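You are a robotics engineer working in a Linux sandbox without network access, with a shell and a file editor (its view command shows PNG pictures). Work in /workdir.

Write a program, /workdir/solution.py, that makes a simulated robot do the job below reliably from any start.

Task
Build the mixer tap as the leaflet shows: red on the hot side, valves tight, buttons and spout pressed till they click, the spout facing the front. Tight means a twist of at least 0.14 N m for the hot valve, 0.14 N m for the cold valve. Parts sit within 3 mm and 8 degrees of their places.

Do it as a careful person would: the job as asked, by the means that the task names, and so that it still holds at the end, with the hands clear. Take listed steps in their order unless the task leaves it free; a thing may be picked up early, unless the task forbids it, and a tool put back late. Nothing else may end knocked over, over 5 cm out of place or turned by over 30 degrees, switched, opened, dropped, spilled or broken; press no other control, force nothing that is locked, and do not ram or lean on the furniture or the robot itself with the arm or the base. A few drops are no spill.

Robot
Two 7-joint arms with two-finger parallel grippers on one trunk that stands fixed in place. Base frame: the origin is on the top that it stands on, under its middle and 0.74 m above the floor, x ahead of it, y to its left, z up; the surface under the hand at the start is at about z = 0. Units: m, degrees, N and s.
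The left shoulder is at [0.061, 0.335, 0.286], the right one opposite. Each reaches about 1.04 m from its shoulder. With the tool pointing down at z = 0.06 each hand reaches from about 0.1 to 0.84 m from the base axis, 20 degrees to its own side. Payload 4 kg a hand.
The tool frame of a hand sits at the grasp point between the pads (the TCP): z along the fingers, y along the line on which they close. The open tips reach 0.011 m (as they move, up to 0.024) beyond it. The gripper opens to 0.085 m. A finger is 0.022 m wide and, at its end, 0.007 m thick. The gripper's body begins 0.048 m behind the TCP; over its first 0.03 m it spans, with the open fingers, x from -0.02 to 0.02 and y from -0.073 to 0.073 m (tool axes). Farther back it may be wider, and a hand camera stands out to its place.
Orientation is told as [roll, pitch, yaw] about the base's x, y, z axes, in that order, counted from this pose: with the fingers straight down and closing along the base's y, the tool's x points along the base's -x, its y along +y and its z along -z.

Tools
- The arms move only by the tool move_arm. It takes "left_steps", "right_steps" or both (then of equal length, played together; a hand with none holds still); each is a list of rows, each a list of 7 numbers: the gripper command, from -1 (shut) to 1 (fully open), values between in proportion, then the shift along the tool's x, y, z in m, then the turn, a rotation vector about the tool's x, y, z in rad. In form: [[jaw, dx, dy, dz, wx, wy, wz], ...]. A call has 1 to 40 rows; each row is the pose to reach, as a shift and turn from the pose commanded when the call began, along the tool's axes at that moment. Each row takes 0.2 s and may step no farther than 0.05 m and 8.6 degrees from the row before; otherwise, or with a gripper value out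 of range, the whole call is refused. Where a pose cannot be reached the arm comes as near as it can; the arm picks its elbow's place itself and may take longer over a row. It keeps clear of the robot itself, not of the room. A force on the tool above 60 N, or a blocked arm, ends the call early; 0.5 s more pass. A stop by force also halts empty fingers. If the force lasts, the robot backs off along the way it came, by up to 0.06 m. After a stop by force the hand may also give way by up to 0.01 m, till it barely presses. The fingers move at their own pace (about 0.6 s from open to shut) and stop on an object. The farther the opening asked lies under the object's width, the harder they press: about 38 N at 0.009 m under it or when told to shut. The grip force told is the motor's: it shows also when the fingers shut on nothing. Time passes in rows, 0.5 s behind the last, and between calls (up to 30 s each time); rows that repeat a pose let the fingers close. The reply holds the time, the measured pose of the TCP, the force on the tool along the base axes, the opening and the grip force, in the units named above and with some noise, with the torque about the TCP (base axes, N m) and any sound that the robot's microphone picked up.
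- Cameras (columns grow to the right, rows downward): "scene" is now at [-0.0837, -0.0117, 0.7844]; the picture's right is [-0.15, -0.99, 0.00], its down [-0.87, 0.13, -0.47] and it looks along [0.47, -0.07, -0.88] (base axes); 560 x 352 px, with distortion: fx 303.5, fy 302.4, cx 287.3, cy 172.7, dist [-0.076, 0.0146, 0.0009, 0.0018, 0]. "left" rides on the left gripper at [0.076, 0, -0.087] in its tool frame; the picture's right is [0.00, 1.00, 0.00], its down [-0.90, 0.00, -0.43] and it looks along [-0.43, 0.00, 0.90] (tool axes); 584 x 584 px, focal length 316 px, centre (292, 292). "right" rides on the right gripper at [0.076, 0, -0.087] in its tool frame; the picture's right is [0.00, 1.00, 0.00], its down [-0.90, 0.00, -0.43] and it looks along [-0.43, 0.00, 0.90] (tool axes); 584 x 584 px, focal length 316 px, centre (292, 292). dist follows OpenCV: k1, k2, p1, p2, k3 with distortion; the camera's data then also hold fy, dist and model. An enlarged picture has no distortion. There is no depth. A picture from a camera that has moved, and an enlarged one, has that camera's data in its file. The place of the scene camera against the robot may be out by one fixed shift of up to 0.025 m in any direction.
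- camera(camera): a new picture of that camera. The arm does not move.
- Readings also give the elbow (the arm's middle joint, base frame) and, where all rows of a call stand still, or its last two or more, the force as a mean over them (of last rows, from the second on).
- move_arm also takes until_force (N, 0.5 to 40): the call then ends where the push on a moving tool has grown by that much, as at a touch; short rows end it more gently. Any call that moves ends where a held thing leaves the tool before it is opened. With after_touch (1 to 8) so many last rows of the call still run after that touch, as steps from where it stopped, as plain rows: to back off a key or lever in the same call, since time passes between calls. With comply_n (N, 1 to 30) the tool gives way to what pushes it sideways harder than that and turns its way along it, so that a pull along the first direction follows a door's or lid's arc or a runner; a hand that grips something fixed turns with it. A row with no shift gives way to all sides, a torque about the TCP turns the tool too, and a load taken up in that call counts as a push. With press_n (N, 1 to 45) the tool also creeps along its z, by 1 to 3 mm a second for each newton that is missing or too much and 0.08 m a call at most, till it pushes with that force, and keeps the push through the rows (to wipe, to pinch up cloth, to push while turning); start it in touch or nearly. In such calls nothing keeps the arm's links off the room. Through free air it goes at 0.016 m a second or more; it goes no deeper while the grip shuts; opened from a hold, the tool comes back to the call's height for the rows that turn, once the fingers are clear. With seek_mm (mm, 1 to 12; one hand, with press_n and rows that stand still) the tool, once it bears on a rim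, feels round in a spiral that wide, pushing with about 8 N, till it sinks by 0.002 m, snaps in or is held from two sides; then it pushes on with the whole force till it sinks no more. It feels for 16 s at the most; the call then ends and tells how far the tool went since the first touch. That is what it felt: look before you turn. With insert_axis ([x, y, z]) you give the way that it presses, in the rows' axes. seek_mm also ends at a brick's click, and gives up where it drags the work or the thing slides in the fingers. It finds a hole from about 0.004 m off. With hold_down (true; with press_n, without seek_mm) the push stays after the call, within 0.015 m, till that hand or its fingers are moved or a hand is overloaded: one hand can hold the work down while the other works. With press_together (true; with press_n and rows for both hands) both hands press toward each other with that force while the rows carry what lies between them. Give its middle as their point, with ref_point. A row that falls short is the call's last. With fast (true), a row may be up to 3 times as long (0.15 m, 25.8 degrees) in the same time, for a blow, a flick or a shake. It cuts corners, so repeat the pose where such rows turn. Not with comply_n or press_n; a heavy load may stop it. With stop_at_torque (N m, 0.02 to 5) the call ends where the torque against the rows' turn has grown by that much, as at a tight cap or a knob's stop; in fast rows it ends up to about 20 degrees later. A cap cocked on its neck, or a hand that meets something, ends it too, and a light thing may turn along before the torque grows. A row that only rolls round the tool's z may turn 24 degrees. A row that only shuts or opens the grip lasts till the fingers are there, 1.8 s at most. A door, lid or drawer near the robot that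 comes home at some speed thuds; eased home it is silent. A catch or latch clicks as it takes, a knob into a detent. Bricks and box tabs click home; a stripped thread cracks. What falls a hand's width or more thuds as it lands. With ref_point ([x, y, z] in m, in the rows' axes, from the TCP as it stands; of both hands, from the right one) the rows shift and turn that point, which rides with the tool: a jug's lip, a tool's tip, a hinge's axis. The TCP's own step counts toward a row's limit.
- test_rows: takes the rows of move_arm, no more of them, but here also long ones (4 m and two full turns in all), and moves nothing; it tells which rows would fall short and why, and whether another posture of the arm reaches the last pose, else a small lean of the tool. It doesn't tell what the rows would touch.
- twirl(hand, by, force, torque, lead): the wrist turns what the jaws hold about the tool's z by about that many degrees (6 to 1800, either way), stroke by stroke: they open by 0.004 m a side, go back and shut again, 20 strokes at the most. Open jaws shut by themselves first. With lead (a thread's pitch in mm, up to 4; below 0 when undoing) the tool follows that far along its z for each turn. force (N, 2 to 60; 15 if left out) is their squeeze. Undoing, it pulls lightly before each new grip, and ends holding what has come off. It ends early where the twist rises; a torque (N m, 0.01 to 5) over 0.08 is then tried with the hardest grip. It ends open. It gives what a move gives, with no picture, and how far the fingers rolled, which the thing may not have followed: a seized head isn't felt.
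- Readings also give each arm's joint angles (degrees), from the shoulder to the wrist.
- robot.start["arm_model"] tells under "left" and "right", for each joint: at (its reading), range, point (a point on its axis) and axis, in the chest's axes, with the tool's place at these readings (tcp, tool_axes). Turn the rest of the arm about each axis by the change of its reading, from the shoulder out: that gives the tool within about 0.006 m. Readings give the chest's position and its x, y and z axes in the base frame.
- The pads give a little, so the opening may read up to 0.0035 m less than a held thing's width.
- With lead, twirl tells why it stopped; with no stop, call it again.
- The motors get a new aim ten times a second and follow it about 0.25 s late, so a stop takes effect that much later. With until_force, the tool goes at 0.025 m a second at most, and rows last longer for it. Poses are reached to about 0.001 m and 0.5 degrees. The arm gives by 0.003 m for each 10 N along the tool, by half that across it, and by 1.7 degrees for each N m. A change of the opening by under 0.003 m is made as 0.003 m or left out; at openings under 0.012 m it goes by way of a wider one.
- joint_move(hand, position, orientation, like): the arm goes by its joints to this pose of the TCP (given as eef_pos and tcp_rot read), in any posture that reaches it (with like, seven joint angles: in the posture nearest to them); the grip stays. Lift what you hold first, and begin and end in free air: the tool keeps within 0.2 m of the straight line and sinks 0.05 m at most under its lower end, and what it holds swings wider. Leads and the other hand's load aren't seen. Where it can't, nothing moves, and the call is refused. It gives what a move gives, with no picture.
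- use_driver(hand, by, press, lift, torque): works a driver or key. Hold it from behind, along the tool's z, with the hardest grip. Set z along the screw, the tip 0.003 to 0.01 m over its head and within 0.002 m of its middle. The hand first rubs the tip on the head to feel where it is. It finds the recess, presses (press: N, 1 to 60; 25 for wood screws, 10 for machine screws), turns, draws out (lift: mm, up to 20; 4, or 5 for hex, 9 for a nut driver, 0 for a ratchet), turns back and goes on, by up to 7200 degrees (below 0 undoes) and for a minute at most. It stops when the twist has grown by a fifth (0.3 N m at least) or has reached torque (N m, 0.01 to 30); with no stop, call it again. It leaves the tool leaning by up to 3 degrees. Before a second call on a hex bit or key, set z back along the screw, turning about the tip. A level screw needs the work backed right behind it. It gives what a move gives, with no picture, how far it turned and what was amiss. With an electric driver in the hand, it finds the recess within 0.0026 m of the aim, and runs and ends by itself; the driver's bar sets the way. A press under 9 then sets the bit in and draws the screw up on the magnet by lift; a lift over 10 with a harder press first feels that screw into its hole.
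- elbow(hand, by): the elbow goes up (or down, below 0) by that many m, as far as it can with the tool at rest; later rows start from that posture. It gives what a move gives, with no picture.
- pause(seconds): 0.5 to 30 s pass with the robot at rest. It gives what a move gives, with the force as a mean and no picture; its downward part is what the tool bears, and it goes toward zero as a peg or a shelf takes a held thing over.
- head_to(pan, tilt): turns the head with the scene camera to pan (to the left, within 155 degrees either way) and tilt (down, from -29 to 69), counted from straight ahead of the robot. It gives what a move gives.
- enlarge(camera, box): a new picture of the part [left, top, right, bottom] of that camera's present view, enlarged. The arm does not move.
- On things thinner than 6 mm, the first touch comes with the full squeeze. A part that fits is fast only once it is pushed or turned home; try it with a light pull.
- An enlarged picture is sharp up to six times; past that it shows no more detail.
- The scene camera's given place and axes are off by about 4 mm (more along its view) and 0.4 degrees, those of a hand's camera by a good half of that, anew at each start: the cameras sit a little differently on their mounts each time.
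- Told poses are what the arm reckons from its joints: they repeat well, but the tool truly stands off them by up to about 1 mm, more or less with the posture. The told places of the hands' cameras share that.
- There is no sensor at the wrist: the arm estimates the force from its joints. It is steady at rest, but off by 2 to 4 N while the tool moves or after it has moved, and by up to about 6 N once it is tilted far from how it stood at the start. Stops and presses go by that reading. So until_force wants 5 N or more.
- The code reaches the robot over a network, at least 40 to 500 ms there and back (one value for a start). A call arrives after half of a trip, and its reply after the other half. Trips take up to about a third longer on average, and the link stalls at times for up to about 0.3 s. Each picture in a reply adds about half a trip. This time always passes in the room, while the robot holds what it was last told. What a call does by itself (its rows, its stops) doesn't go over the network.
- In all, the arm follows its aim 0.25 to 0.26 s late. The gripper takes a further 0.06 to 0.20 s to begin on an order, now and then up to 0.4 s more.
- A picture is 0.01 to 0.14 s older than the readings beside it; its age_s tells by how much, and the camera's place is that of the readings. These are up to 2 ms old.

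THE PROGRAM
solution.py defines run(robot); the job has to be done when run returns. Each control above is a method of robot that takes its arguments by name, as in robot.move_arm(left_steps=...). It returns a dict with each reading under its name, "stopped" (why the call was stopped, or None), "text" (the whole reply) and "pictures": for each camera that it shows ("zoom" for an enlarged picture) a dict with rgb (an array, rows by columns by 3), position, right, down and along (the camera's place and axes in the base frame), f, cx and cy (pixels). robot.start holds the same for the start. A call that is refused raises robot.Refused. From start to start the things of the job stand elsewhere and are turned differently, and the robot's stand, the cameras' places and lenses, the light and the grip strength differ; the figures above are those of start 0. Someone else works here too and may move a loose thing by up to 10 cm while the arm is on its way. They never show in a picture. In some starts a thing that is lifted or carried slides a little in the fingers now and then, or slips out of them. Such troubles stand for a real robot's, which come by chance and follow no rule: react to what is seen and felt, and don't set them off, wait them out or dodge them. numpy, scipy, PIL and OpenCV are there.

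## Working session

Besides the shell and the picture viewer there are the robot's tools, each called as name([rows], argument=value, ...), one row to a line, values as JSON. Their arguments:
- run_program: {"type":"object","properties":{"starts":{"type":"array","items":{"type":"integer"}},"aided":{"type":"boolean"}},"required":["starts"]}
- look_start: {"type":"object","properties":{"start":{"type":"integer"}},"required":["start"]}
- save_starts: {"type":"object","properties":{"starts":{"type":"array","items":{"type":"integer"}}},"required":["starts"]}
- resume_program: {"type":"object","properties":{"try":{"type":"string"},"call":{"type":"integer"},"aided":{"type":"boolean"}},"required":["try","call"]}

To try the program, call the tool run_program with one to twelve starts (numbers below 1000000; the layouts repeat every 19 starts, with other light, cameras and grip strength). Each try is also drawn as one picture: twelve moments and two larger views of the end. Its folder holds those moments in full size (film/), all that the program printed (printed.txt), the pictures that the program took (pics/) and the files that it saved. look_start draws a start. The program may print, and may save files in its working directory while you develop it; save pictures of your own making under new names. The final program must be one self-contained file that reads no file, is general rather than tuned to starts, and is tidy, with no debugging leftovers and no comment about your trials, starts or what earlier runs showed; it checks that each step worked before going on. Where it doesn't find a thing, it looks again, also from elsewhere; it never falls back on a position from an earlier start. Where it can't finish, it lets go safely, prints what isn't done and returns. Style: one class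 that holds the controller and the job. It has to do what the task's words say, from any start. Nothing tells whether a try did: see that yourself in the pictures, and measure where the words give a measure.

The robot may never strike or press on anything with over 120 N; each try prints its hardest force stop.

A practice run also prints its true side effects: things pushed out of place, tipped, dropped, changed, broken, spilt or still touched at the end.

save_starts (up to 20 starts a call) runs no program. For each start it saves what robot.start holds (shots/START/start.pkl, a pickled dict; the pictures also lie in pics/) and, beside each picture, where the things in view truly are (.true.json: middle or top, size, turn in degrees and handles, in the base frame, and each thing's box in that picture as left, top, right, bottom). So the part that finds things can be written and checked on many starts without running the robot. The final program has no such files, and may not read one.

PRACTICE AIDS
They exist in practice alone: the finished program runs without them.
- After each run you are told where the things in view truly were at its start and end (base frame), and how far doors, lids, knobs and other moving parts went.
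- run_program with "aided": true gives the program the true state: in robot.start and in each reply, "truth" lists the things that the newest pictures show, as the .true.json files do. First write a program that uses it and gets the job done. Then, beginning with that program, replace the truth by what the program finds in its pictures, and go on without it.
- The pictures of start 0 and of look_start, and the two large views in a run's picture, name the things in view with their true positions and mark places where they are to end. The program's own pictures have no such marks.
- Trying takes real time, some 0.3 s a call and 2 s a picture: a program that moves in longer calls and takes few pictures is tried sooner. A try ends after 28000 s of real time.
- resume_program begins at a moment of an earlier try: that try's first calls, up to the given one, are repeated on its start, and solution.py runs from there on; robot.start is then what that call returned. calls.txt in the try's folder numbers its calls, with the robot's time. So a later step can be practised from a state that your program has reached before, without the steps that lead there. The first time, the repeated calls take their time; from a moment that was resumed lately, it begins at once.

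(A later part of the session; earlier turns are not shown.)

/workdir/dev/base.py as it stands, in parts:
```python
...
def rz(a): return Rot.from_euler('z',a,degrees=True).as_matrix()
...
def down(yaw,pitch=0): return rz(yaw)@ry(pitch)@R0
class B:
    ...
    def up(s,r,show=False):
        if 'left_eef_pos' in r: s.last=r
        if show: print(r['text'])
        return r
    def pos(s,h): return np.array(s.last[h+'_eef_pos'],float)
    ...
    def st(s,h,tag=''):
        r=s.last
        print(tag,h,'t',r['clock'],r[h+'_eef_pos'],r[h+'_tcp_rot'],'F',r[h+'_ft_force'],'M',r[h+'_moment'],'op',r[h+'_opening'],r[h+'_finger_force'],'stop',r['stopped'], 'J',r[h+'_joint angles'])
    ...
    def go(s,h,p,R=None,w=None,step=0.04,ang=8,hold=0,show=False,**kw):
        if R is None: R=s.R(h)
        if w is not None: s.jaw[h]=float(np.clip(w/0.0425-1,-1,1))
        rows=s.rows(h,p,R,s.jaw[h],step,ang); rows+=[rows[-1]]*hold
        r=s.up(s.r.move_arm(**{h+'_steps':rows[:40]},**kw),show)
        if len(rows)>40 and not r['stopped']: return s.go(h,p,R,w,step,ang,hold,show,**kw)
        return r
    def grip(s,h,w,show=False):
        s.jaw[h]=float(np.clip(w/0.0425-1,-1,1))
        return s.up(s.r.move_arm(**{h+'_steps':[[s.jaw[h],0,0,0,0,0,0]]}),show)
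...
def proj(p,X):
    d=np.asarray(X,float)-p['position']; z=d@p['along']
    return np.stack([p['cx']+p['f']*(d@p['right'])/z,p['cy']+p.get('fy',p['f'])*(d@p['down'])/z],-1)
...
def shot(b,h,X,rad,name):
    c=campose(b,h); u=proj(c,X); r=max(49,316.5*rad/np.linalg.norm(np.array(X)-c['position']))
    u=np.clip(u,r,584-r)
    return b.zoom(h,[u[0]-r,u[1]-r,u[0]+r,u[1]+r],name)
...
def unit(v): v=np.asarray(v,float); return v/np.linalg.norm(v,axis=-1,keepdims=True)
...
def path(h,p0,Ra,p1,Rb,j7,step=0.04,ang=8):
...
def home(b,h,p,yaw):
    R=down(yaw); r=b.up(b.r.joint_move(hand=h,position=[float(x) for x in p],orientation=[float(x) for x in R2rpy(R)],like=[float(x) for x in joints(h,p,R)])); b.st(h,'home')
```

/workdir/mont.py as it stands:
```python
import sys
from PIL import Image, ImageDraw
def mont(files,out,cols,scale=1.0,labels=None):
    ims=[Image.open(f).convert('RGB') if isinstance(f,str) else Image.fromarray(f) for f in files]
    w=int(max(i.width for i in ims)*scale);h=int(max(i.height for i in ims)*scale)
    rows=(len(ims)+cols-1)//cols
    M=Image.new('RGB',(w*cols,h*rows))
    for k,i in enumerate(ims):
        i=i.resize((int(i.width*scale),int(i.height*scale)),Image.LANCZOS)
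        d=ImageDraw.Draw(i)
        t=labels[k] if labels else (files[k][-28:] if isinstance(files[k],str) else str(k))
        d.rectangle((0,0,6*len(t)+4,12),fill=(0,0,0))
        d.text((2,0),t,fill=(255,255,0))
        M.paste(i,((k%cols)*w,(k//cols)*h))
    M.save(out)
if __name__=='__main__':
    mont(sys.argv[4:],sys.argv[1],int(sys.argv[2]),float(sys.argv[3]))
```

View /workdir/v/a.png

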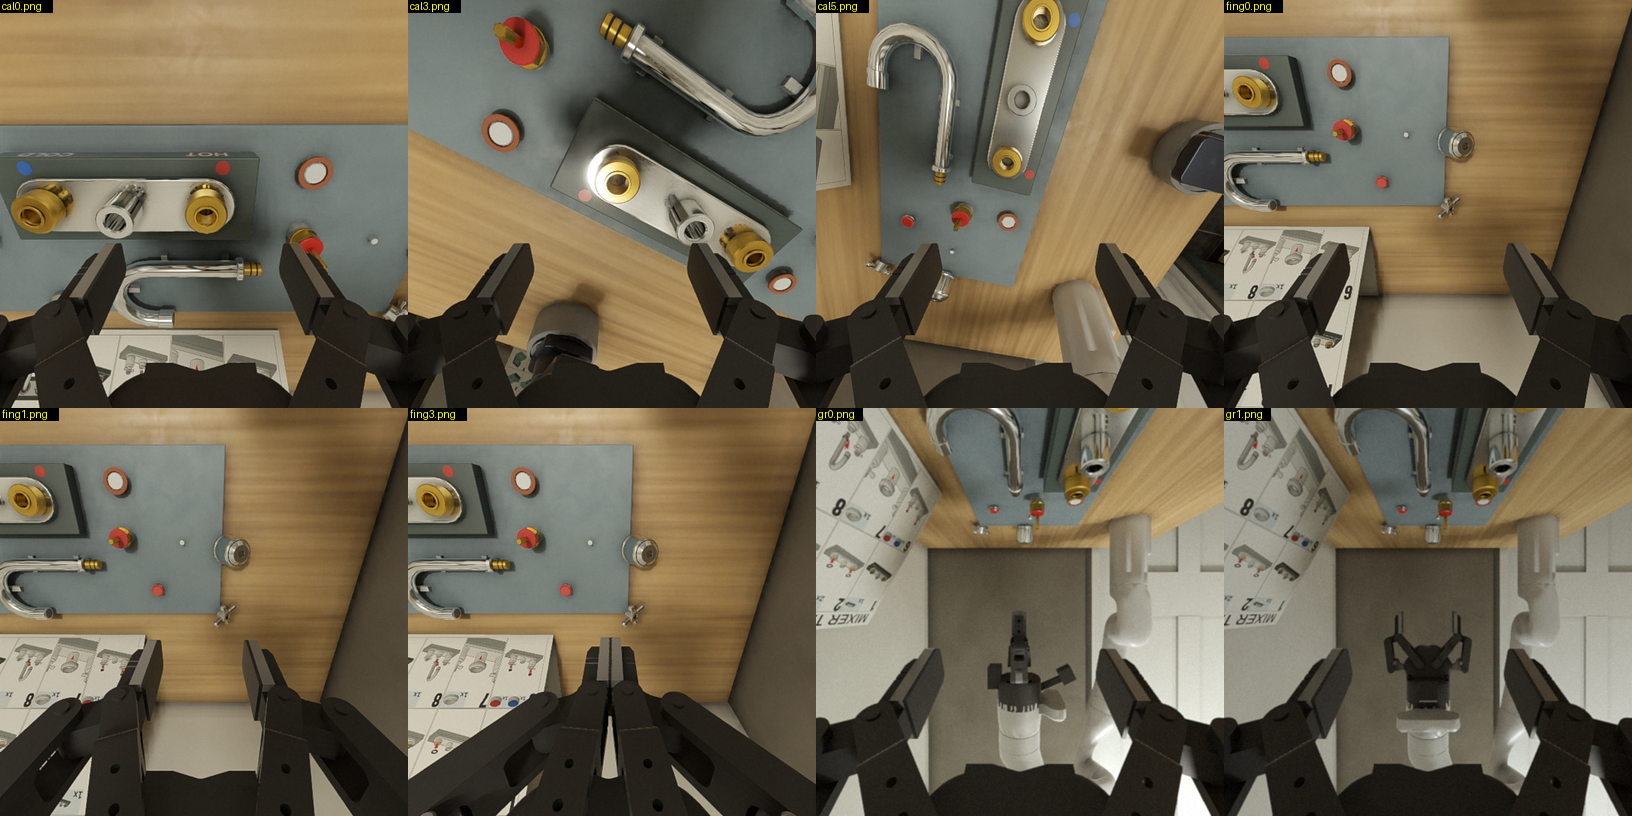

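View /workdir/v/b.png

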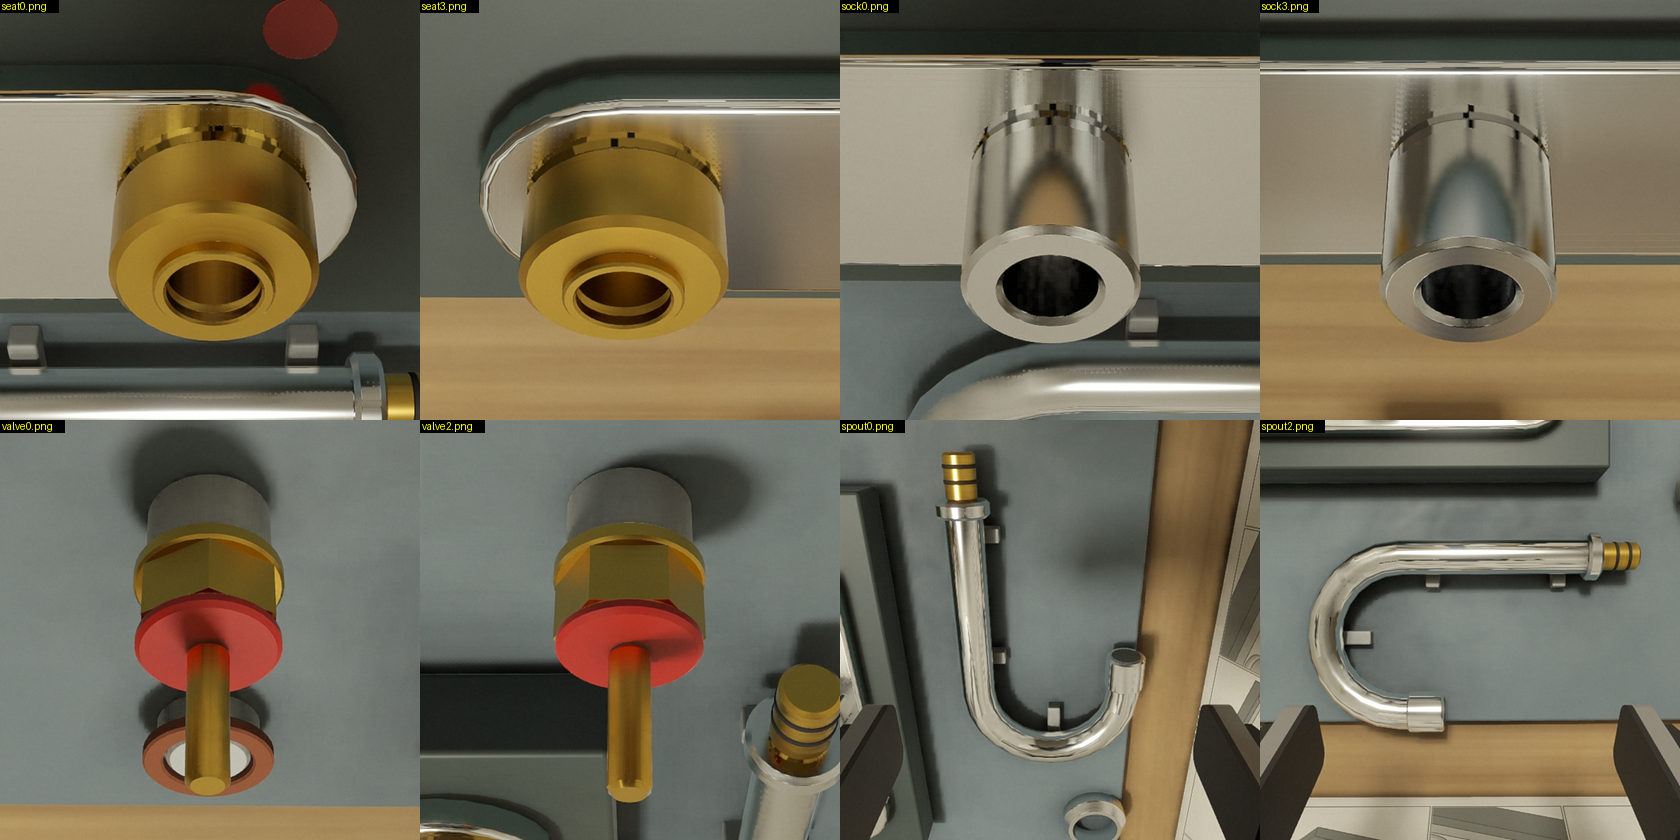

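```bash
cd /workdir; cat > dev/off.py <<'E'
exec(open('/workdir/dev/base.py').read())
import sys; sys.path.insert(0,'/workdir')
from mont import mont
from scipy.optimize import least_squares
from scipy import ndimage as ndi
def load(n,delta=None):
    d=json.load(open(n+'.json')); p={k:(np.array(v) if isinstance(v,list) and k!='truth' else v) for k,v in d.items()}
    p['rgb']=cv2.imread(n+'.png')[:,:,::-1].copy()
    return p if delta is None else corr(p,delta)
def corr(p,d):
    A=np.array([p['right'],p['down'],p['along']]); q=dict(p)
    q['position']=p['position']+d[:3]@A
    q['right'],q['down'],q['along']=Rot.from_rotvec(d[3:6]).as_matrix().T@A
    return q
def back(p,u,z):
    d=p['along']+p['right']*(u[0]-p['cx'])/p['f']+p['down']*(u[1]-p['cy'])/p['f']
    return p['position']+d*(z-p['position'][2])/d[2]
E
cat > /tmp/c.py <<'E'
exec(open('/workdir/dev/off.py').read())
O=np.array([0.265,-0.01,0])
V=[load(f'runs/003_start0/cal{k}') for k in range(7)]
obs=[]
for k,p in enumerate(V):
    im=p['rgb'].astype(float)
    for j,(X,ch) in enumerate(((O+[-0.036,0.093,0.034],im[...,0]-im[...,1]),(O+[-0.036,-0.093,0.034],im[...,2]-im[...,0]))):
        u=proj(p,X); r=int(p['f']*0.014/np.linalg.norm(X-p['position']))
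        x,y=u.astype(int)
        if min(x,y)<r or max(x,y)>583-r: continue
        w=ch[y-r:y+r,x-r:x+r]; lo=np.percentile(w,20); hi=np.percentile(w,92)
        m=w>(lo+hi)/2; L,n=ndi.label(m); i=np.argmax(ndi.sum(m,L,range(1,n+1)))+1
        m=ndi.binary_dilation(L==i,iterations=2); c=ndi.center_of_mass(np.clip((w-lo)/(hi-lo)*1.4-0.2,0,1)*m)
        obs.append((k,j,np.array([c[1]+x-r,c[0]+y-r]))); print(k,j,u,obs[-1][2],(L==i).sum())
for half in (0,0.5):
  def res(x):
    return np.concatenate([proj(corr(V[k],x[:6]),x[6+3*j:9+3*j])-u-half for k,j,u in obs]+[x[:3]/0.003*0.2,x[3:6]/0.005*0.2])
  s=least_squares(res,np.r_[np.zeros(6),O+[-0.036,0.093,0.034],O+[-0.036,-0.093,0.034]],loss='soft_l1',f_scale=0.5)
  print((s.x[:6]*1000).round(2),(s.x[6:].reshape(2,3)-O).round(4),s.fun.round(2))
E
python3 /tmp/c.py
```

```text
0 0 [321.40074508 236.68344023] [318.4135953  240.09273564] 321
0 1 [ 37.35908062 236.61173681] [ 34.69053718 240.49216203] 319
1 0 [326.49094369 281.8903572 ] [325.77191304 284.46685294] 269
2 0 [287.86483602 300.29366849] [288.35970567 304.14613098] 246
2 1 [544.09727578 106.74748501] [546.54861392 110.11927326] 862
3 0 [253.40655965 273.32962548] [252.56651265 279.70890078] 271
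3 1 [456.74373482 379.51962817] [453.4131547  380.96744486] 555
4 0 [266.15953519 232.61052001] [265.61092605 236.28140499] 137
4 1 [411.44127745 314.19318748] [410.28399541 316.81332261] 106
5 0 [304.93849635 248.21243191] [305.12240713 249.35320204] 129
5 1 [369.42782676  25.79466424] [369.22132827  27.83109845] 282
6 0 [313.33436916 206.90665891] [311.14145402 208.33535619] 155
6 1 [121.04658925 205.94742513] [120.21603496 207.67465575] 152
[ 1.19 -2.19 -0.48 -3.81 -0.84 -1.42] [[-0.0366  0.0916  0.0385]
 [-0.0359 -0.0919  0.0373]] [-0.15 -0.09 -0.07 -0.4   0.06  0.08  0.1   0.36 -1.9   0.59  0.18 -0.19
  2.5   2.18  0.35 -0.27  0.43 -0.82  0.06  0.09 -0.31 -0.28  0.13 -0.04
 -0.31 -0.06  0.08 -0.15 -0.03 -0.15 -0.03 -0.06]
[ 1.05 -2.3  -0.42 -2.61 -1.74 -1.82] [[-0.0366  0.0916  0.0384]
 [-0.0359 -0.092   0.0373]] [-0.14 -0.09 -0.03 -0.39  0.07  0.08  0.09  0.37 -1.52  0.54  0.17 -0.18
  2.71  2.4   0.3  -0.29  0.47 -0.75  0.01  0.06 -0.27 -0.25  0.08 -0.06
 -0.34 -0.06  0.07 -0.15 -0.03 -0.1  -0.07 -0.07]
```

```bash
cd /workdir; cat >> dev/off.py <<'E'
def grads(p,s=0.8):
    if 'g' not in p:
        im=cv2.GaussianBlur(np.sqrt(p['rgb'].astype(np.float32))*16,(0,0),s)
        p['g']=(cv2.Sobel(im,cv2.CV_32F,1,0)/8,cv2.Sobel(im,cv2.CV_32F,0,1)/8)
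    return p['g']
def samp(im,u):
    sh=u.shape[:-1]; u=(u.reshape(-1,2)-0.5).astype(np.float32); n=len(u); m=-(-n//1000)*1000
    u=np.concatenate([u,np.zeros((m-n,2),np.float32)]).reshape(-1,1000,2)
    return cv2.remap(im,u,None,cv2.INTER_LINEAR).reshape(m,-1)[:n].reshape(*sh,-1)
def hough(V,c,rs,zs,A=np.eye(3),n=48,g0=4):
    t=np.arange(n)*2*np.pi/n; e=np.cos(t)[:,None]*A[:,0]+np.sin(t)[:,None]*A[:,1]; tg=np.cross(A[:,2],e)
    P=c+rs[None,:,None,None]*e+zs[:,None,None,None]*A[:,2]; S=0
    for p in V:
        gx,gy=grads(p); u=proj(p,P); d=unit(proj(p,P+1e-4*tg)-u)
        g=np.linalg.norm(samp(gx,u)*d[...,1:]-samp(gy,u)*d[...,:1],axis=-1); S=S+(g/(g+g0)).mean(-1)
    return S/len(V)
def peaks(S,rs,zs,k=10):
    m=(S==ndi.maximum_filter(S,5)); i=np.argwhere(m); i=i[np.argsort(-S[m])[:k]]
    return [(round(rs[b]*1e3,2),round(zs[a]*1e3,2),round(float(S[a,b]),2)) for a,b in i]
E
cat > /tmp/c.py <<'E'
exec(open('/workdir/dev/off.py').read())
np.set_printoptions(legacy='1.25')
from scipy.optimize import minimize
O=np.array([0.265,-0.01,0]); d=np.array([1.05,-2.3,-0.42,-2.61,-1.74,-1.82])/1e3
for n,c,zs,k in(('seat',O+[0,0.075,0],(0.04,0.075),4),('sock',O,(0.04,0.085),4),('valve',O+[0.05,0.185,0],(0.01,0.082),3)):
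  for i in range(k):
    V=[load(f'runs/003_start0/{n}{i}',d)]
    rs=np.arange(3,20,0.15)/1e3; z=np.arange(*zs,0.00025)
    best=[]
    Rr=V[0]['right']
    for s in np.arange(-1.5,1.6,0.25):
        S=hough(V,c+Rr*s/1e3,rs[::2],z[::2],n=32); best.append((np.sort(S.ravel())[-10:].mean(),s))
    s=max(best)[1]; S=hough(V,c+Rr*s/1e3,rs,z)
    print(n,i,s,peaks(S,rs,z,9))
E
python3 /tmp/c.py
```

```text
seat 0 1.5 [(8.55, 67.0, 0.87), (9.15, 67.5, 0.81), (17.7, 64.5, 0.75), (19.2, 63.0, 0.75), (8.85, 62.75, 0.72), (11.1, 65.0, 0.71), (9.0, 64.75, 0.7), (7.95, 66.25, 0.7), (7.95, 63.75, 0.7)]
seat 1 1.25 [(10.05, 43.5, 0.84), (9.9, 46.25, 0.84), (10.2, 40.5, 0.84), (9.75, 49.0, 0.83), (9.6, 51.0, 0.81), (12.15, 47.5, 0.81), (12.0, 50.0, 0.81), (12.3, 46.25, 0.81), (12.45, 43.5, 0.81)]
seat 2 1.0 [(7.65, 66.25, 0.8), (7.5, 67.25, 0.8), (8.1, 74.75, 0.7), (8.55, 57.25, 0.69), (9.0, 55.75, 0.68), (8.85, 54.0, 0.68), (9.0, 52.75, 0.68), (17.7, 71.75, 0.68), (8.4, 58.25, 0.68)]
seat 3 -1.0 [(8.4, 69.5, 0.9), (9.0, 70.0, 0.85), (8.55, 67.5, 0.75), (17.4, 67.0, 0.75), (8.7, 65.25, 0.74), (7.35, 68.5, 0.72), (11.1, 67.5, 0.72), (10.05, 66.25, 0.72), (7.95, 68.0, 0.72)]
sock 0 0.75 [(8.55, 76.0, 0.91), (9.9, 77.25, 0.85), (16.2, 76.0, 0.81), (14.85, 77.25, 0.75), (5.4, 73.0, 0.64), (7.2, 77.25, 0.62), (4.8, 79.25, 0.59), (5.85, 78.5, 0.59), (4.65, 72.25, 0.57)]
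sock 1 0.5 [(16.8, 62.0, 0.67), (16.65, 64.0, 0.67), (16.95, 60.5, 0.67), (16.5, 65.5, 0.67), (17.1, 58.5, 0.66), (17.25, 56.75, 0.65), (16.2, 68.5, 0.65), (17.4, 55.0, 0.65), (16.05, 70.25, 0.64)]
sock 2 1.25 [(15.75, 80.25, 0.8), (8.4, 80.5, 0.77), (9.6, 81.5, 0.75), (8.1, 53.25, 0.7), (8.4, 57.25, 0.7), (14.55, 81.5, 0.69), (8.1, 54.75, 0.69), (7.95, 55.75, 0.68), (16.05, 78.25, 0.66)]
sock 3 -0.25 [(8.4, 77.75, 0.88), (9.75, 79.0, 0.76), (14.7, 79.0, 0.69), (6.0, 79.75, 0.67), (6.45, 79.25, 0.67), (7.35, 78.75, 0.65), (7.05, 76.75, 0.63), (16.05, 77.75, 0.59), (3.75, 81.25, 0.59)]
valve 0 0.25 [(11.4, 73.0, 0.76), (3.0, 78.0, 0.74), (13.95, 48.0, 0.73), (13.05, 49.25, 0.68), (14.85, 32.5, 0.65), (6.75, 72.75, 0.65), (7.2, 72.25, 0.64), (7.8, 73.0, 0.63), (4.05, 50.25, 0.62)]
valve 1 -0.25 [(3.0, 79.5, 0.92), (12.9, 50.75, 0.81), (13.8, 50.0, 0.78), (13.8, 48.75, 0.73), (4.05, 77.5, 0.7), (4.05, 52.25, 0.61), (14.85, 34.5, 0.58), (14.7, 31.5, 0.57), (12.75, 16.75, 0.57)]
valve 2 -0.75 [(14.25, 47.25, 0.74), (3.15, 77.25, 0.71), (3.9, 48.75, 0.64), (12.6, 12.25, 0.6), (15.0, 28.5, 0.58), (13.2, 48.25, 0.57), (3.0, 47.25, 0.57), (14.7, 46.25, 0.55), (14.85, 32.5, 0.55)]
```

```bash
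cd /workdir; cat > dev/vis.py <<'E'
def frame(axis):
    z=unit(axis); x=unit(np.cross([0,1.,0] if abs(z[1])<0.9 else [1.,0,0],z))
    return np.stack([x,np.cross(z,x),z],1)
def sample(im,uv):
    n=uv.size//2
    grid=np.zeros((-(-n//1024)*1024,2),np.float32); grid[:n]=uv.reshape(-1,2)-0.5
    out=cv2.remap(im,grid.reshape(-1,1024,2),None,cv2.INTER_LINEAR)
    return out.reshape(len(grid),-1)[:n].reshape(*uv.shape[:-1],-1)
class View:
    def __init__(s,p,delta=np.zeros(6)):
        s.rgb=p['rgb']; s.f=p['f']; s.c=np.array([p['cx'],p['cy']])
        s.told=(np.array(p['position']),np.array([p['right'],p['down'],p['along']]))
        s.C,s.A=s.mounted(delta); s.fields={}
    def mounted(s,d):
        C,A=s.told
        return C+d[:3]@A,Rot.from_rotvec(d[3:6]).as_matrix().T@A
    def pixel(s,q): return s.c+s.f*q[...,:2]/q[...,2:]
    def project(s,X): return s.pixel((X-s.C)@s.A.T)
    def ray(s,uv): return unit(np.r_[(np.asarray(uv)-s.c)/s.f,1]@s.A)
    def at_height(s,uv,z):
        d=s.ray(uv); return s.C+d*(z-s.C[2])/d[2]
    def scale(s,X): return s.f/((X-s.C)@s.A[2])
    def field(s,blur=0):
        k=round(2*np.log2(max(blur,0.5)))
        if 'raw' not in s.fields:
            im=cv2.GaussianBlur(16*np.sqrt(s.rgb.astype(np.float32)+4),(0,0),0.8)
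            gx,gy=cv2.Scharr(im,-1,1,0)/32,cv2.Scharr(im,-1,0,1)/32
            xx,yy,xy=(gx*gx).sum(2),(gy*gy).sum(2),(gx*gy).sum(2)
            e=xx+yy; norm=cv2.GaussianBlur(e,(0,0),2.0)+0.3*e+3*np.median(e)+1
            s.fields['raw']=np.dstack([(xx-yy)/norm,2*xy/norm])
        if k<=-2: return s.fields['raw']
        if k not in s.fields: s.fields[k]=cv2.GaussianBlur(s.fields['raw'],(0,0),2**(k/2))*np.sqrt(1+2.**k)
        return s.fields[k]
class Shape:
    CELL=0.0005
    def __init__(s,pieces,gap=0.002):
        rims,sides,box=[],[],[]
        s.pieces=[]
        for prof,origin,axis in pieces:
            w=np.array([v[2] if len(v)>2 else 1 for v in prof],float)
            P=np.array([v[:2] for v in prof])/1000; o=np.array(origin)/1000; F=frame(axis)
            d=np.roll(P,-1,0)-P; N=unit(np.c_[d[:,1],-d[:,0]])
            s.pieces.append((P,o,F))
            for i,(r,z) in enumerate(P):
                t=np.linspace(0,2*np.pi,max(12,int(2*np.pi*r/gap)),endpoint=False)[:,None]
                e=np.cos(t)*F[:,0]+np.sin(t)*F[:,1]; pts=o+r*e+z*F[:,2]; box.append(pts)
                if r>0 and w[i]>0:
                    b=unit(N[i]+N[i-1])
                    rims.append(np.c_[pts,np.cross(F[:,2],e),b[0]*e+b[1]*F[:,2],np.full(len(t),w[i])])
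                n=int(np.linalg.norm(d[i])/gap+0.4)
                if N[i,0]>0.1:
                    sides+=[np.r_[P[i]+d[i]*(k+0.5)/n,N[i],o,F.T.ravel()] for k in range(n)]
        s.rims=np.concatenate(rims); s.sides=np.array(sides).reshape(-1,16); s.hull=np.concatenate(box)
        s.lo=s.hull.min(0)-0.002; s.hi=s.hull.max(0)+0.002; s.solid=None
    def fill(s):
        s.solid=np.zeros(((s.hi-s.lo)/s.CELL).astype(int)+1,bool)
        for P,o,F in s.pieces:
            z0=P[:,1].min()-0.001; tab=np.zeros((int((P[:,1].max()-z0)*1e4)+20,int(P[:,0].max()*1e4)+20),np.uint8)
            cv2.fillPoly(tab,[np.round((P-[0,z0])*1e4).astype(np.int32)],1)
            ends=o+np.outer([P[:,1].min(),P[:,1].max()],F[:,2]); pad=P[:,0].max()*np.sqrt(1.0001-F[:,2]**2)
            a=np.maximum((ends.min(0)-pad-s.lo)/s.CELL,0).astype(int); b=np.minimum((ends.max(0)+pad-s.lo)/s.CELL+1,s.solid.shape).astype(int)
            g=np.ix_(*[(s.lo[k]+(np.arange(a[k],b[k])+0.5)*s.CELL-o[k]).astype(np.float32) for k in range(3)])
            z=sum(g[k]*np.float32(F[k,2]) for k in range(3)); r=np.sqrt(np.maximum(sum(v*v for v in g)-z*z,0))
            s.solid[a[0]:b[0],a[1]:b[1],a[2]:b[2]]|=tab[np.clip(((z-z0)*1e4).astype(int),0,len(tab)-1),np.minimum((r*1e4).astype(int),tab.shape[1]-1)]>0
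    def hides(s,pts,eye,steps=np.arange(0.0005,0.06,0.0012)):
        if s.solid is None: s.fill()
        q=((pts-s.lo)[:,None]+unit(eye-pts)[:,None]*steps[:,None])/s.CELL
        i=np.clip(q.astype(np.int32),0,np.array(s.solid.shape)-1)
        return s.solid[i[...,0],i[...,1],i[...,2]].any(1)
    def edges(s,eye):
        r,z,nr,nz=s.sides[:,:4].T; o=s.sides[:,4:7]; X,Y,Z=s.sides[:,7:10],s.sides[:,10:13],s.sides[:,13:]
        cx,cy,cz=(((eye-o)*k).sum(1) for k in (X,Y,Z))
        cos=(nr*r-nz*(cz-z))/(nr*np.hypot(cx,cy)+1e-9); out=[s.rims]
        for sign in (1,-1):
            t=(np.arctan2(cy,cx)+sign*np.arccos(np.clip(cos,-1,1)))[:,None]; e=np.cos(t)*X+np.sin(t)*Y
            out.append(np.c_[o+r[:,None]*e+z[:,None]*Z,nr[:,None]*Z-nz[:,None]*e,nr[:,None]*e+nz[:,None]*Z,np.ones(len(r))][abs(cos)<0.97])
        E=np.concatenate(out)
        return E[~s.hides(E[:,:3]+0.0006*E[:,6:9],eye)]
def outline(shape,view,R,t,hidden=None):
    """R,t: object in the camera frame"""
    E=shape.edges(-t@R); q=E[:,:3]@R.T+t; uv=view.pixel(q)
    d=view.pixel(q+1e-4*E[:,3:6]@R.T)-uv; L=np.linalg.norm(d,axis=1)
    w=E[:,9]*np.minimum(L*q[:,2]/view.f*1e4,1)
    ok=(uv>3).all(1)&(uv<np.array(view.rgb.shape[1::-1])-3).all(1)&(w>0.05)
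    if hidden is not None: ok&=~hidden(view,q)
    return E[ok,:3],uv[ok],(d[:,::-1]*[1,-1]/(L[:,None]+1e-9))[ok],w[ok],view.f/q[ok,2]
def twice(n): return np.c_[n[:,0]**2-n[:,1]**2,2*n[:,0]*n[:,1]]
def align(shape,views,place,x,spread,widths=(2.0,0.8,0.3),hidden=None):
    x=np.array(x,float); x0=x.copy(); spread=np.asarray(spread,float); steps=np.linspace(-3,3,31)
    for width in widths:
        width=width/1000; Js,Ts,Ws=[],[],[]
        for v in views:
            R,t=place(x,v); P,uv,n,w,sc=outline(shape,v,R,t,hidden)
            if len(P)<8: continue
            J=[]
            for k in range(len(x)):
                R2,t2=place(x+1e-5*np.eye(len(x))[k],v); J.append(((v.pixel(P@R2.T+t2)-uv)*n).sum(1)/sc*1e5)
            F=sample(v.field(0.15*width*sc.mean()),uv[:,None]+(n*sc[:,None])[:,None]*(steps*width)[:,None])
            Js.append(np.array(J).T); Ws.append(w); Ts.append(np.maximum((F*twice(n)[:,None]).sum(2),0)**2)
        if not Js: return x,0.
        J,T,W=np.concatenate(Js)/width,np.concatenate(Ts),np.concatenate(Ws); dx=np.zeros(len(x))
        for sg in (1.2,1,0.8,0.7,0.6,0.5,0.45,0.4,0.4,0.4):
            K=T*np.exp(-0.5*((steps-(J@dx)[:,None])/sg)**2); m=K.sum(1)
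            goal=(K@steps)/(m+1e-9); w=W*m/(m+0.3)/sg**2*0.1
            dx=np.linalg.solve((J.T*w)@J+np.diag(spread**-2),(J.T*w)@goal+(x0-x)/spread**2)
        x=x+dx
    return x,support(shape,views,place,x,hidden)
def support(shape,views,place,x,hidden=None):
    out=[]
    for v in views:
        P,uv,n,w,sc=outline(shape,v,*place(x,v),hidden)
        if len(P)>=8: out.append(np.average(np.minimum((sample(v.field(0.0002*sc.mean()),uv)*twice(n)).sum(1),1),weights=w))
    return float(np.mean(out)) if out else 0.
def posed(R0_,p0):
    def pose(x): return Rot.from_rotvec(x[3:6]).as_matrix()@R0_,p0+x[:3]
    def place(x,v):
        R,p=pose(x); return v.A@R,v.A@(p-v.C)
    return pose,place
def draw(shape,v,R,t,hidden=None,k=1,im=None):
    im=cv2.resize(v.rgb,None,fx=k,fy=k,interpolation=cv2.INTER_CUBIC) if im is None else im
    for u in outline(shape,v,R,t,hidden)[1]: cv2.circle(im,tuple(((u*k-0.5)*16).astype(int).tolist()),14,(0,255,0),-1,cv2.LINE_AA,4)
    return im
E
cat > /tmp/c.py <<'E'
exec(open('/workdir/dev/off.py').read()); exec(open('/workdir/dev/vis.py').read())
import time
np.set_printoptions(legacy='1.25',suppress=True,linewidth=200)
O=np.array([0.265,-0.01,0]); d=np.array([1.05,-2.3,-0.42,-2.61,-1.74,-1.82])/1e3
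Z=(0,0,1)
SEAT=[(8,45,0),(19,45,0),(19,64.5),(17.5,66),(10,66,0.5),(10,68.5,0.5),(9,68.5),(8.4,68)]
SOCK=[(8.45,45,0),(16.1,45,0),(16.1,76.75),(14.75,78),(9.8,78),(8.45,76.75)]
DOT=[(0,37.9),(7,37.9,0),(7,38,2),(0,38)]
body=Shape([(SEAT,(0,75,0),Z),(SEAT,(0,-75,0),Z),(SOCK,(0,0,0),Z),(DOT,(-36,92,0),Z),(DOT,(-36,-92,0),Z)])
names=[f'cal{k}' for k in range(7)]+[f'{n}{i}' for n in('seat','sock') for i in range(4)]
V=[View(load('runs/003_start0/'+n)) for n in names]
def place(x,v):
    C,A=v.mounted(x[:6]); return A@rz(np.degrees(x[9])),A@(O+x[6:9]-C)
t=time.time()
x,sc=align(body,V,place,np.r_[d,0,0,0,0],[.003]*3+[.005]*3+[.002]*4,widths=(2,1.5,1,0.6,0.4)); print((x*1e3).round(2),sc,time.time()-t)
ims=[]
for n,v in zip(names,V):
    v.C,v.A=v.mounted(x[:6]); pose,pl=posed(np.eye(3),O+x[6:9])
    y,s=align(body,[v],pl,np.zeros(6),[.002,.002,1e-5,1e-5,1e-5,1e-5],widths=(1,0.5,0.3)); print(n,(y[:3]*1e3).round(2),round(s,2))
    v.off=O+x[6:9]+y[:3]
    ims.append(draw(body,v,*pl(y,v)))
mont([ims[i] for i in(0,7,8,9,11,12)],'v/a.png',3,0.95)
P=[load('runs/003_start0/'+n,x[:6]) for n in names]
for p,v in zip(P,V): p['position']=p['position']-(v.off-O)
rs=np.arange(5,20,0.1)/1e3
z=np.arange(0.06,0.072,0.0002);print(peaks(hough(P[7:11],O+[0,0.075,0],rs,z),rs,z))
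z=np.arange(0.07,0.082,0.0002);print(peaks(hough(P[11:],O,rs,z),rs,z))
z=np.arange(0.03,0.042,0.0002);print(peaks(hough(P[:7],O+[-0.036,0.092,0],rs,z),rs,z,3))
E
python3 /tmp/c.py
```

```text
[ 1.26 -2.43  1.56 -1.49 -2.89  0.   -1.22  0.73 -0.4   0.27] 0.620336230534272 1.5883769989013672
cal0 [-0.02  0.32  0.  ] 0.66
cal1 [-0.11 -0.07  0.  ] 0.58
cal2 [-0.02  0.01  0.  ] 0.7
cal3 [-0.07  0.2   0.  ] 0.61
cal4 [-0.29 -0.38  0.  ] 0.64
cal5 [ 0.11 -0.28  0.  ] 0.73
cal6 [ 0.05 -0.01  0.  ] 0.63
seat0 [-0.47  0.81 -0.  ] 0.72
seat1 [ 0.13  0.69 -0.  ] 0.72
seat2 [ 0.16  0.43 -0.  ] 0.74
seat3 [-0.06  0.27 -0.  ] 0.84
sock0 [ 0.13  0.05 -0.  ] 0.89
sock1 [-0.03 -0.27 -0.  ] 0.93
sock2 [-0.14 -0.61 -0.  ] 0.94
sock3 [ 0.08 -0.51 -0.  ] 0.83
[(9.0, 68.8, 0.87), (8.5, 68.2, 0.87), (17.4, 65.8, 0.83), (18.9, 64.4, 0.79), (8.7, 66.2, 0.76), (8.8, 64.0, 0.76), (9.1, 67.6, 0.75), (11.0, 66.2, 0.75), (10.5, 67.6, 0.75), (10.4, 68.8, 0.71)]
[(8.5, 76.8, 0.85), (9.7, 78.0, 0.78), (15.9, 76.8, 0.77), (14.7, 78.0, 0.74), (8.4, 79.0, 0.62), (15.7, 79.0, 0.55), (7.2, 77.8, 0.54), (7.5, 77.6, 0.53), (9.7, 75.6, 0.52), (14.9, 75.6, 0.52)]
[(6.4, 37.2, 0.71), (12.9, 42.0, 0.34), (12.3, 42.0, 0.33)]
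```

View /workdir/v/a.png

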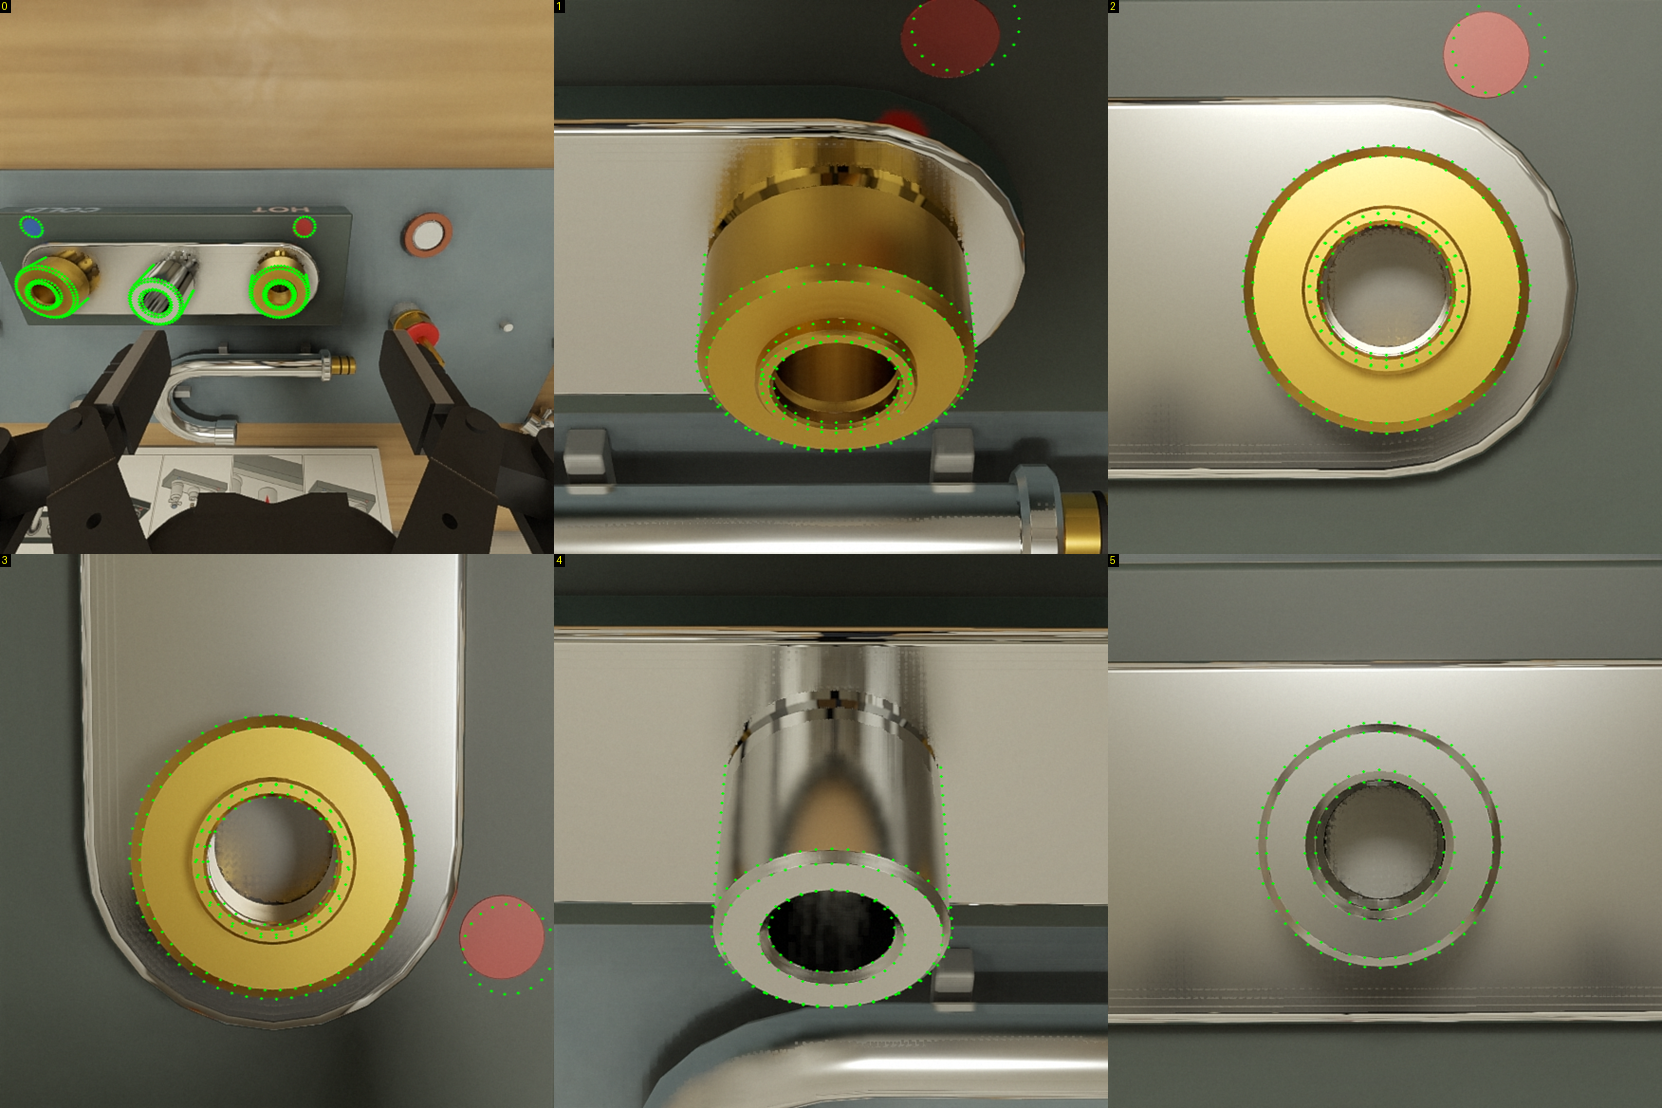

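```bash
cd /workdir; cat > /tmp/c.py <<'E'
exec(open('/workdir/dev/off.py').read()); exec(open('/workdir/dev/vis.py').read())
np.set_printoptions(legacy='1.25',suppress=True,linewidth=200)
O=np.array([0.265,-0.01,0]); x=np.array([ 1.26,-2.43,1.56,-1.49,-2.89,0.,-1.22,0.73,-0.4,0.27])/1e3
Z=(0,0,1)
SEAT=[(8.5,46,0),(19,46,0),(19,64.5),(17.5,66),(11,66,0.7),(11,68.3,0.7),(10.5,68.8,0.7),(9,68.8),(8.5,68.3)]
SOCK=[(8.5,46,0),(16,46,0),(16,76.8),(14.8,78),(9.7,78),(8.5,76.8)]
DOT=[(0,37.1),(6.5,37.1,0),(6.5,37.2,2),(0,37.2)]
names=[f'cal{k}' for k in range(7)]+[f'{n}{i}' for n in('seat','sock') for i in range(4)]
V=[View(load('runs/003_start0/'+n)) for n in names]
pcs=[(SOCK,(0,0,0),Z),(SEAT,(0,76,0),Z),(SEAT,(0,-76,0),Z),(DOT,(-35,91,0),Z),(DOT,(-35,-91,0),Z)]
body=Shape(pcs)
def place(x,v):
    C,A=v.mounted(x[:6]); return A@rz(np.degrees(x[9])),A@(O+x[6:9]-C)
x,sc=align(body,V,place,x,[.003]*3+[.005]*3+[.002]*4,widths=(1.5,1,0.6,0.4)); print((x*1e3).round(2),sc)
for n,v in zip(names,V):
    v.C,v.A=v.mounted(x[:6]); pose,pl=posed(rz(np.degrees(x[9])),O+x[6:9]); out=[]
    for pc in pcs:
        y,s=align(Shape([pc],0.001),[v],pl,np.zeros(6),[.002,.002,1e-5,1e-5,1e-5,1e-5],widths=(1,0.5,0.3)); out.append(f'{y[0]*1e3:5.2f} {y[1]*1e3:5.2f} ({s:.2f})' if s else ' '*18)
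    print(n.ljust(6),' | '.join(out))
E
python3 /tmp/c.py
```

```text
[ 0.98 -2.64  0.18 -3.17 -2.09  0.45 -1.19  0.35 -0.28 -0.55] 0.781425642733519
cal0   -0.13  0.12 (0.68) |  0.01 -0.02 (0.72) | -0.01  0.04 (0.69) |  0.13  0.23 (1.00) |  0.31 -1.16 (1.00)
cal1   -0.18 -0.05 (0.58) |  0.03 -0.11 (0.61) |  0.01 -0.05 (0.72) | -0.14  0.71 (0.99) |                   
cal2    0.15  0.12 (0.79) | -0.10 -0.03 (0.74) |  0.06  0.26 (0.83) | -0.91  0.64 (0.88) | -0.48 -0.82 (0.95)
cal3    0.06  0.21 (0.64) | -0.15  0.17 (0.71) |  0.01 -0.09 (0.70) | -1.13  0.17 (0.84) | -0.84  0.78 (-0.01)
cal4   -0.13 -0.30 (0.56) |  0.49  0.60 (0.67) | -0.15 -0.19 (0.69) | -1.41  0.25 (0.83) | -0.71 -1.26 (0.87)
cal5    0.19 -0.25 (0.79) | -0.06 -0.51 (0.67) | -0.10 -0.12 (0.69) | -0.69  0.67 (0.97) | -0.38 -0.71 (0.97)
cal6   -0.34  0.39 (0.57) | -0.06  0.12 (0.57) |  0.14  0.11 (0.59) |  0.01  0.17 (1.00) |  0.11 -0.80 (1.00)
seat0                     | -0.48  0.06 (0.88) |                    |  0.32  0.26 (1.00) |                   
seat1                     |  0.14 -0.07 (0.98) |                    | -0.15  0.19 (1.00) |                   
seat2                     |  0.22 -0.07 (0.98) |                    | -0.13  0.36 (1.00) |                   
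seat3                     | -0.21 -0.21 (0.89) |                    |  1.96 -0.90 (0.06) |                   
sock0   0.23  0.30 (0.94) |                    |                    |                    |                   
sock1   0.03 -0.04 (0.98) |                    |                    |                    |                   
sock2  -0.02 -0.13 (0.98) |                    |                    |                    |                   
sock3  -0.07  0.02 (0.91) |                    |                    |                    |                   
```

```bash
cd /workdir; cat > dev/mod.py <<'E'
Z=(0,0,1)
SEAT=[(8.5,46,0),(19,46,0),(19,64.5),(17.5,66),(11,66,0.7),(11,68.3,0.7),(10.5,68.8,0.7),(9,68.8),(8.5,68.3)]
SOCK=[(8.5,46,0),(16,46,0),(16,76.8),(14.8,78),(9.7,78),(8.5,76.8)]
DOT=[(0,37.9),(6.5,37.9,0),(6.5,38,2),(0,38)]
def tip(w): return 0.011+(np.sqrt(0.057**2-(w/2-0.0049)**2)-0.0428)*13/14
E
cat > dev/e3.py <<'E'
def brief(b,h,tag):
    b.st(h,tag); t=[l for l in b.last['text'].split('\n') if not l.startswith(('left_','right_','chest','head','clock','left j','right j'))]
    if t: print('     ',t)
def exact(b,h,p,R=None,**kw):
    if R is None: R=b.R(h)
    b.go(h,p,R,hold=2,**kw)
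    if np.linalg.norm(b.pos(h)-p)>0.0003 and not b.last['stopped']: b.go(h,p,R,hold=1)
def truth(robot,name,side):
    return max([t for t in robot.start['truth'] if t['name']==name],key=lambda t:side*t['centre'][1])
def calib(b,h,O):
    sg=1 if h=='left' else -1; V=[]
    body=Shape([(SOCK,(0,0,0),Z),(SEAT,(0,76,0),Z),(SEAT,(0,-76,0),Z)])
    for k,(z,y) in enumerate(((0.16,0),(0.16,90),(0.16,180),(0.25,180),(0.25,0))):
        b.go(h,O+[0,sg*0.05,z],down(sg*y),hold=2); V.append(View(shot(b,h,O+[0,sg*0.04,0.06],0.075,f'cal{h}{k}')))
    def place(x,v):
        C,A=v.mounted(x[:6]); return A@rz(np.degrees(x[9])),A@(O+x[6:9]-C)
    x,sc=align(body,V,place,np.zeros(10),[.003]*3+[.005]*3+[.002,.002,.0005,.002],widths=(3,2,1.5,1,0.6,0.4)); print('CAL',h,(x*1e3).round(2),sc)
    return x
def show(b,name):
    X=np.array([0.35,0.0,0.235])
    b.go('left',b.pos('left')*[1,1,0]+[0,0,0.2])
    for k,p in enumerate((0,-55)):
        R=down(270,p); b.go('left',X-0.025*R[:,2],R,hold=2); brief(b,'left',name+' show'); shot(b,'right',X,0.045,f'{name}{k}')
        if k==0: shot(b,'left',b.pos('left')+0.02*R[:,2],0.04,f'{name}h')
def pick(b,xy,ztip,w,yaw,name,sq=0.009):
    p=np.r_[xy,ztip+tip(w)]
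    b.go('left',b.pos('left')*[1,1,0]+[0,0,0.19])
    b.go('left',p*[1,1,0]+[0,0,0.19],down(yaw),w=min(0.085,w+0.02)); b.go('left',p+[0,0,0.02]); exact(b,'left',p,down(yaw),step=0.01); brief(b,'left',name+' at')
    b.grip('left',w-sq); brief(b,'left',name+' grip'); shot(b,'left',p-[0,0,0.02],0.04,name+'g')
    b.go('left',p+[0,0,0.04],step=0.01); brief(b,'left',name+' up')
def put(b,xy,ztip,w,yaw,name,above=0.03):
    p=np.r_[xy,ztip+tip(w)]
    b.go('left',p*[1,1,0]+[0,0,0.22],down(yaw)); exact(b,'left',p+[0,0,above],down(yaw),step=0.02); brief(b,'left',name+' over')
    shot(b,'left',p+[0,0,above-0.035],0.045,name+'o')
    b.go('left',p-[0,0,0.003],down(yaw),step=0.003,until_force=6); brief(b,'left',name+' down'); print('   miss mm',(b.pos('left')-p).round(4)*1e3)
def leave(b,w,name,X):
    b.grip('left',w); b.go('left',b.pos('left')+[0,0,0.07],hold=1); shot(b,'left',X,0.04,name+'p'); print([t for t in b.last['truth'] if name in t['name']])
def run(robot):
    b=B(robot); O=np.array(truth(robot,'tap body',1)['centre'])*[1,1,0]
    home(b,'right',[0.40,-0.3,0.3],-90)
    x=calib(b,'left',O); e=x[6:8]; seat=O[:2]+e+[0,0.076]
    b.go('left',[0.35,0.25,0.25],down(90))
    b.go('right',[0.35,-0.14,0.27],down(90,-65)); b.st('right')
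    T=lambda n,s=1:np.array(truth(robot,n,s)['centre'][:2])+e
    pick(b,T('fibre washer'),0.0215,0.034,90,'washer'); show(b,'washer'); put(b,seat,0.0665,0.034,90,'washer',0.015); leave(b,0.05,'washer',np.r_[seat,0.068])
    pick(b,T('hot valve'),0.036,0.028,180,'valve'); show(b,'valve'); put(b,seat,0.075,0.028,180,'valve')
    shot(b,'left',np.r_[seat,0.08],0.04,'valved'); print([t for t in b.last['truth'] if 'hot valve' in t['name']])
    for i in range(3):
        b.up(robot.twirl(hand='left',by=720,force=15,torque=0.2,lead=2)); brief(b,'left','twirl')
        shot(b,'left',np.r_[seat,0.08],0.04,f'valvet{i}'); print([t for t in b.last['truth'] if 'hot valve' in t['name']])
        if 'twist' in b.last['text'] or 'torque' in b.last['text']: break
    leave(b,0.05,'valve',np.r_[seat,0.09])
    pick(b,T('valve cover'),0.030,0.044,180,'cover'); show(b,'cover')
E
cat dev/base.py dev/vis.py dev/mod.py dev/e3.py > solution.py
```

```text
(no output)
```

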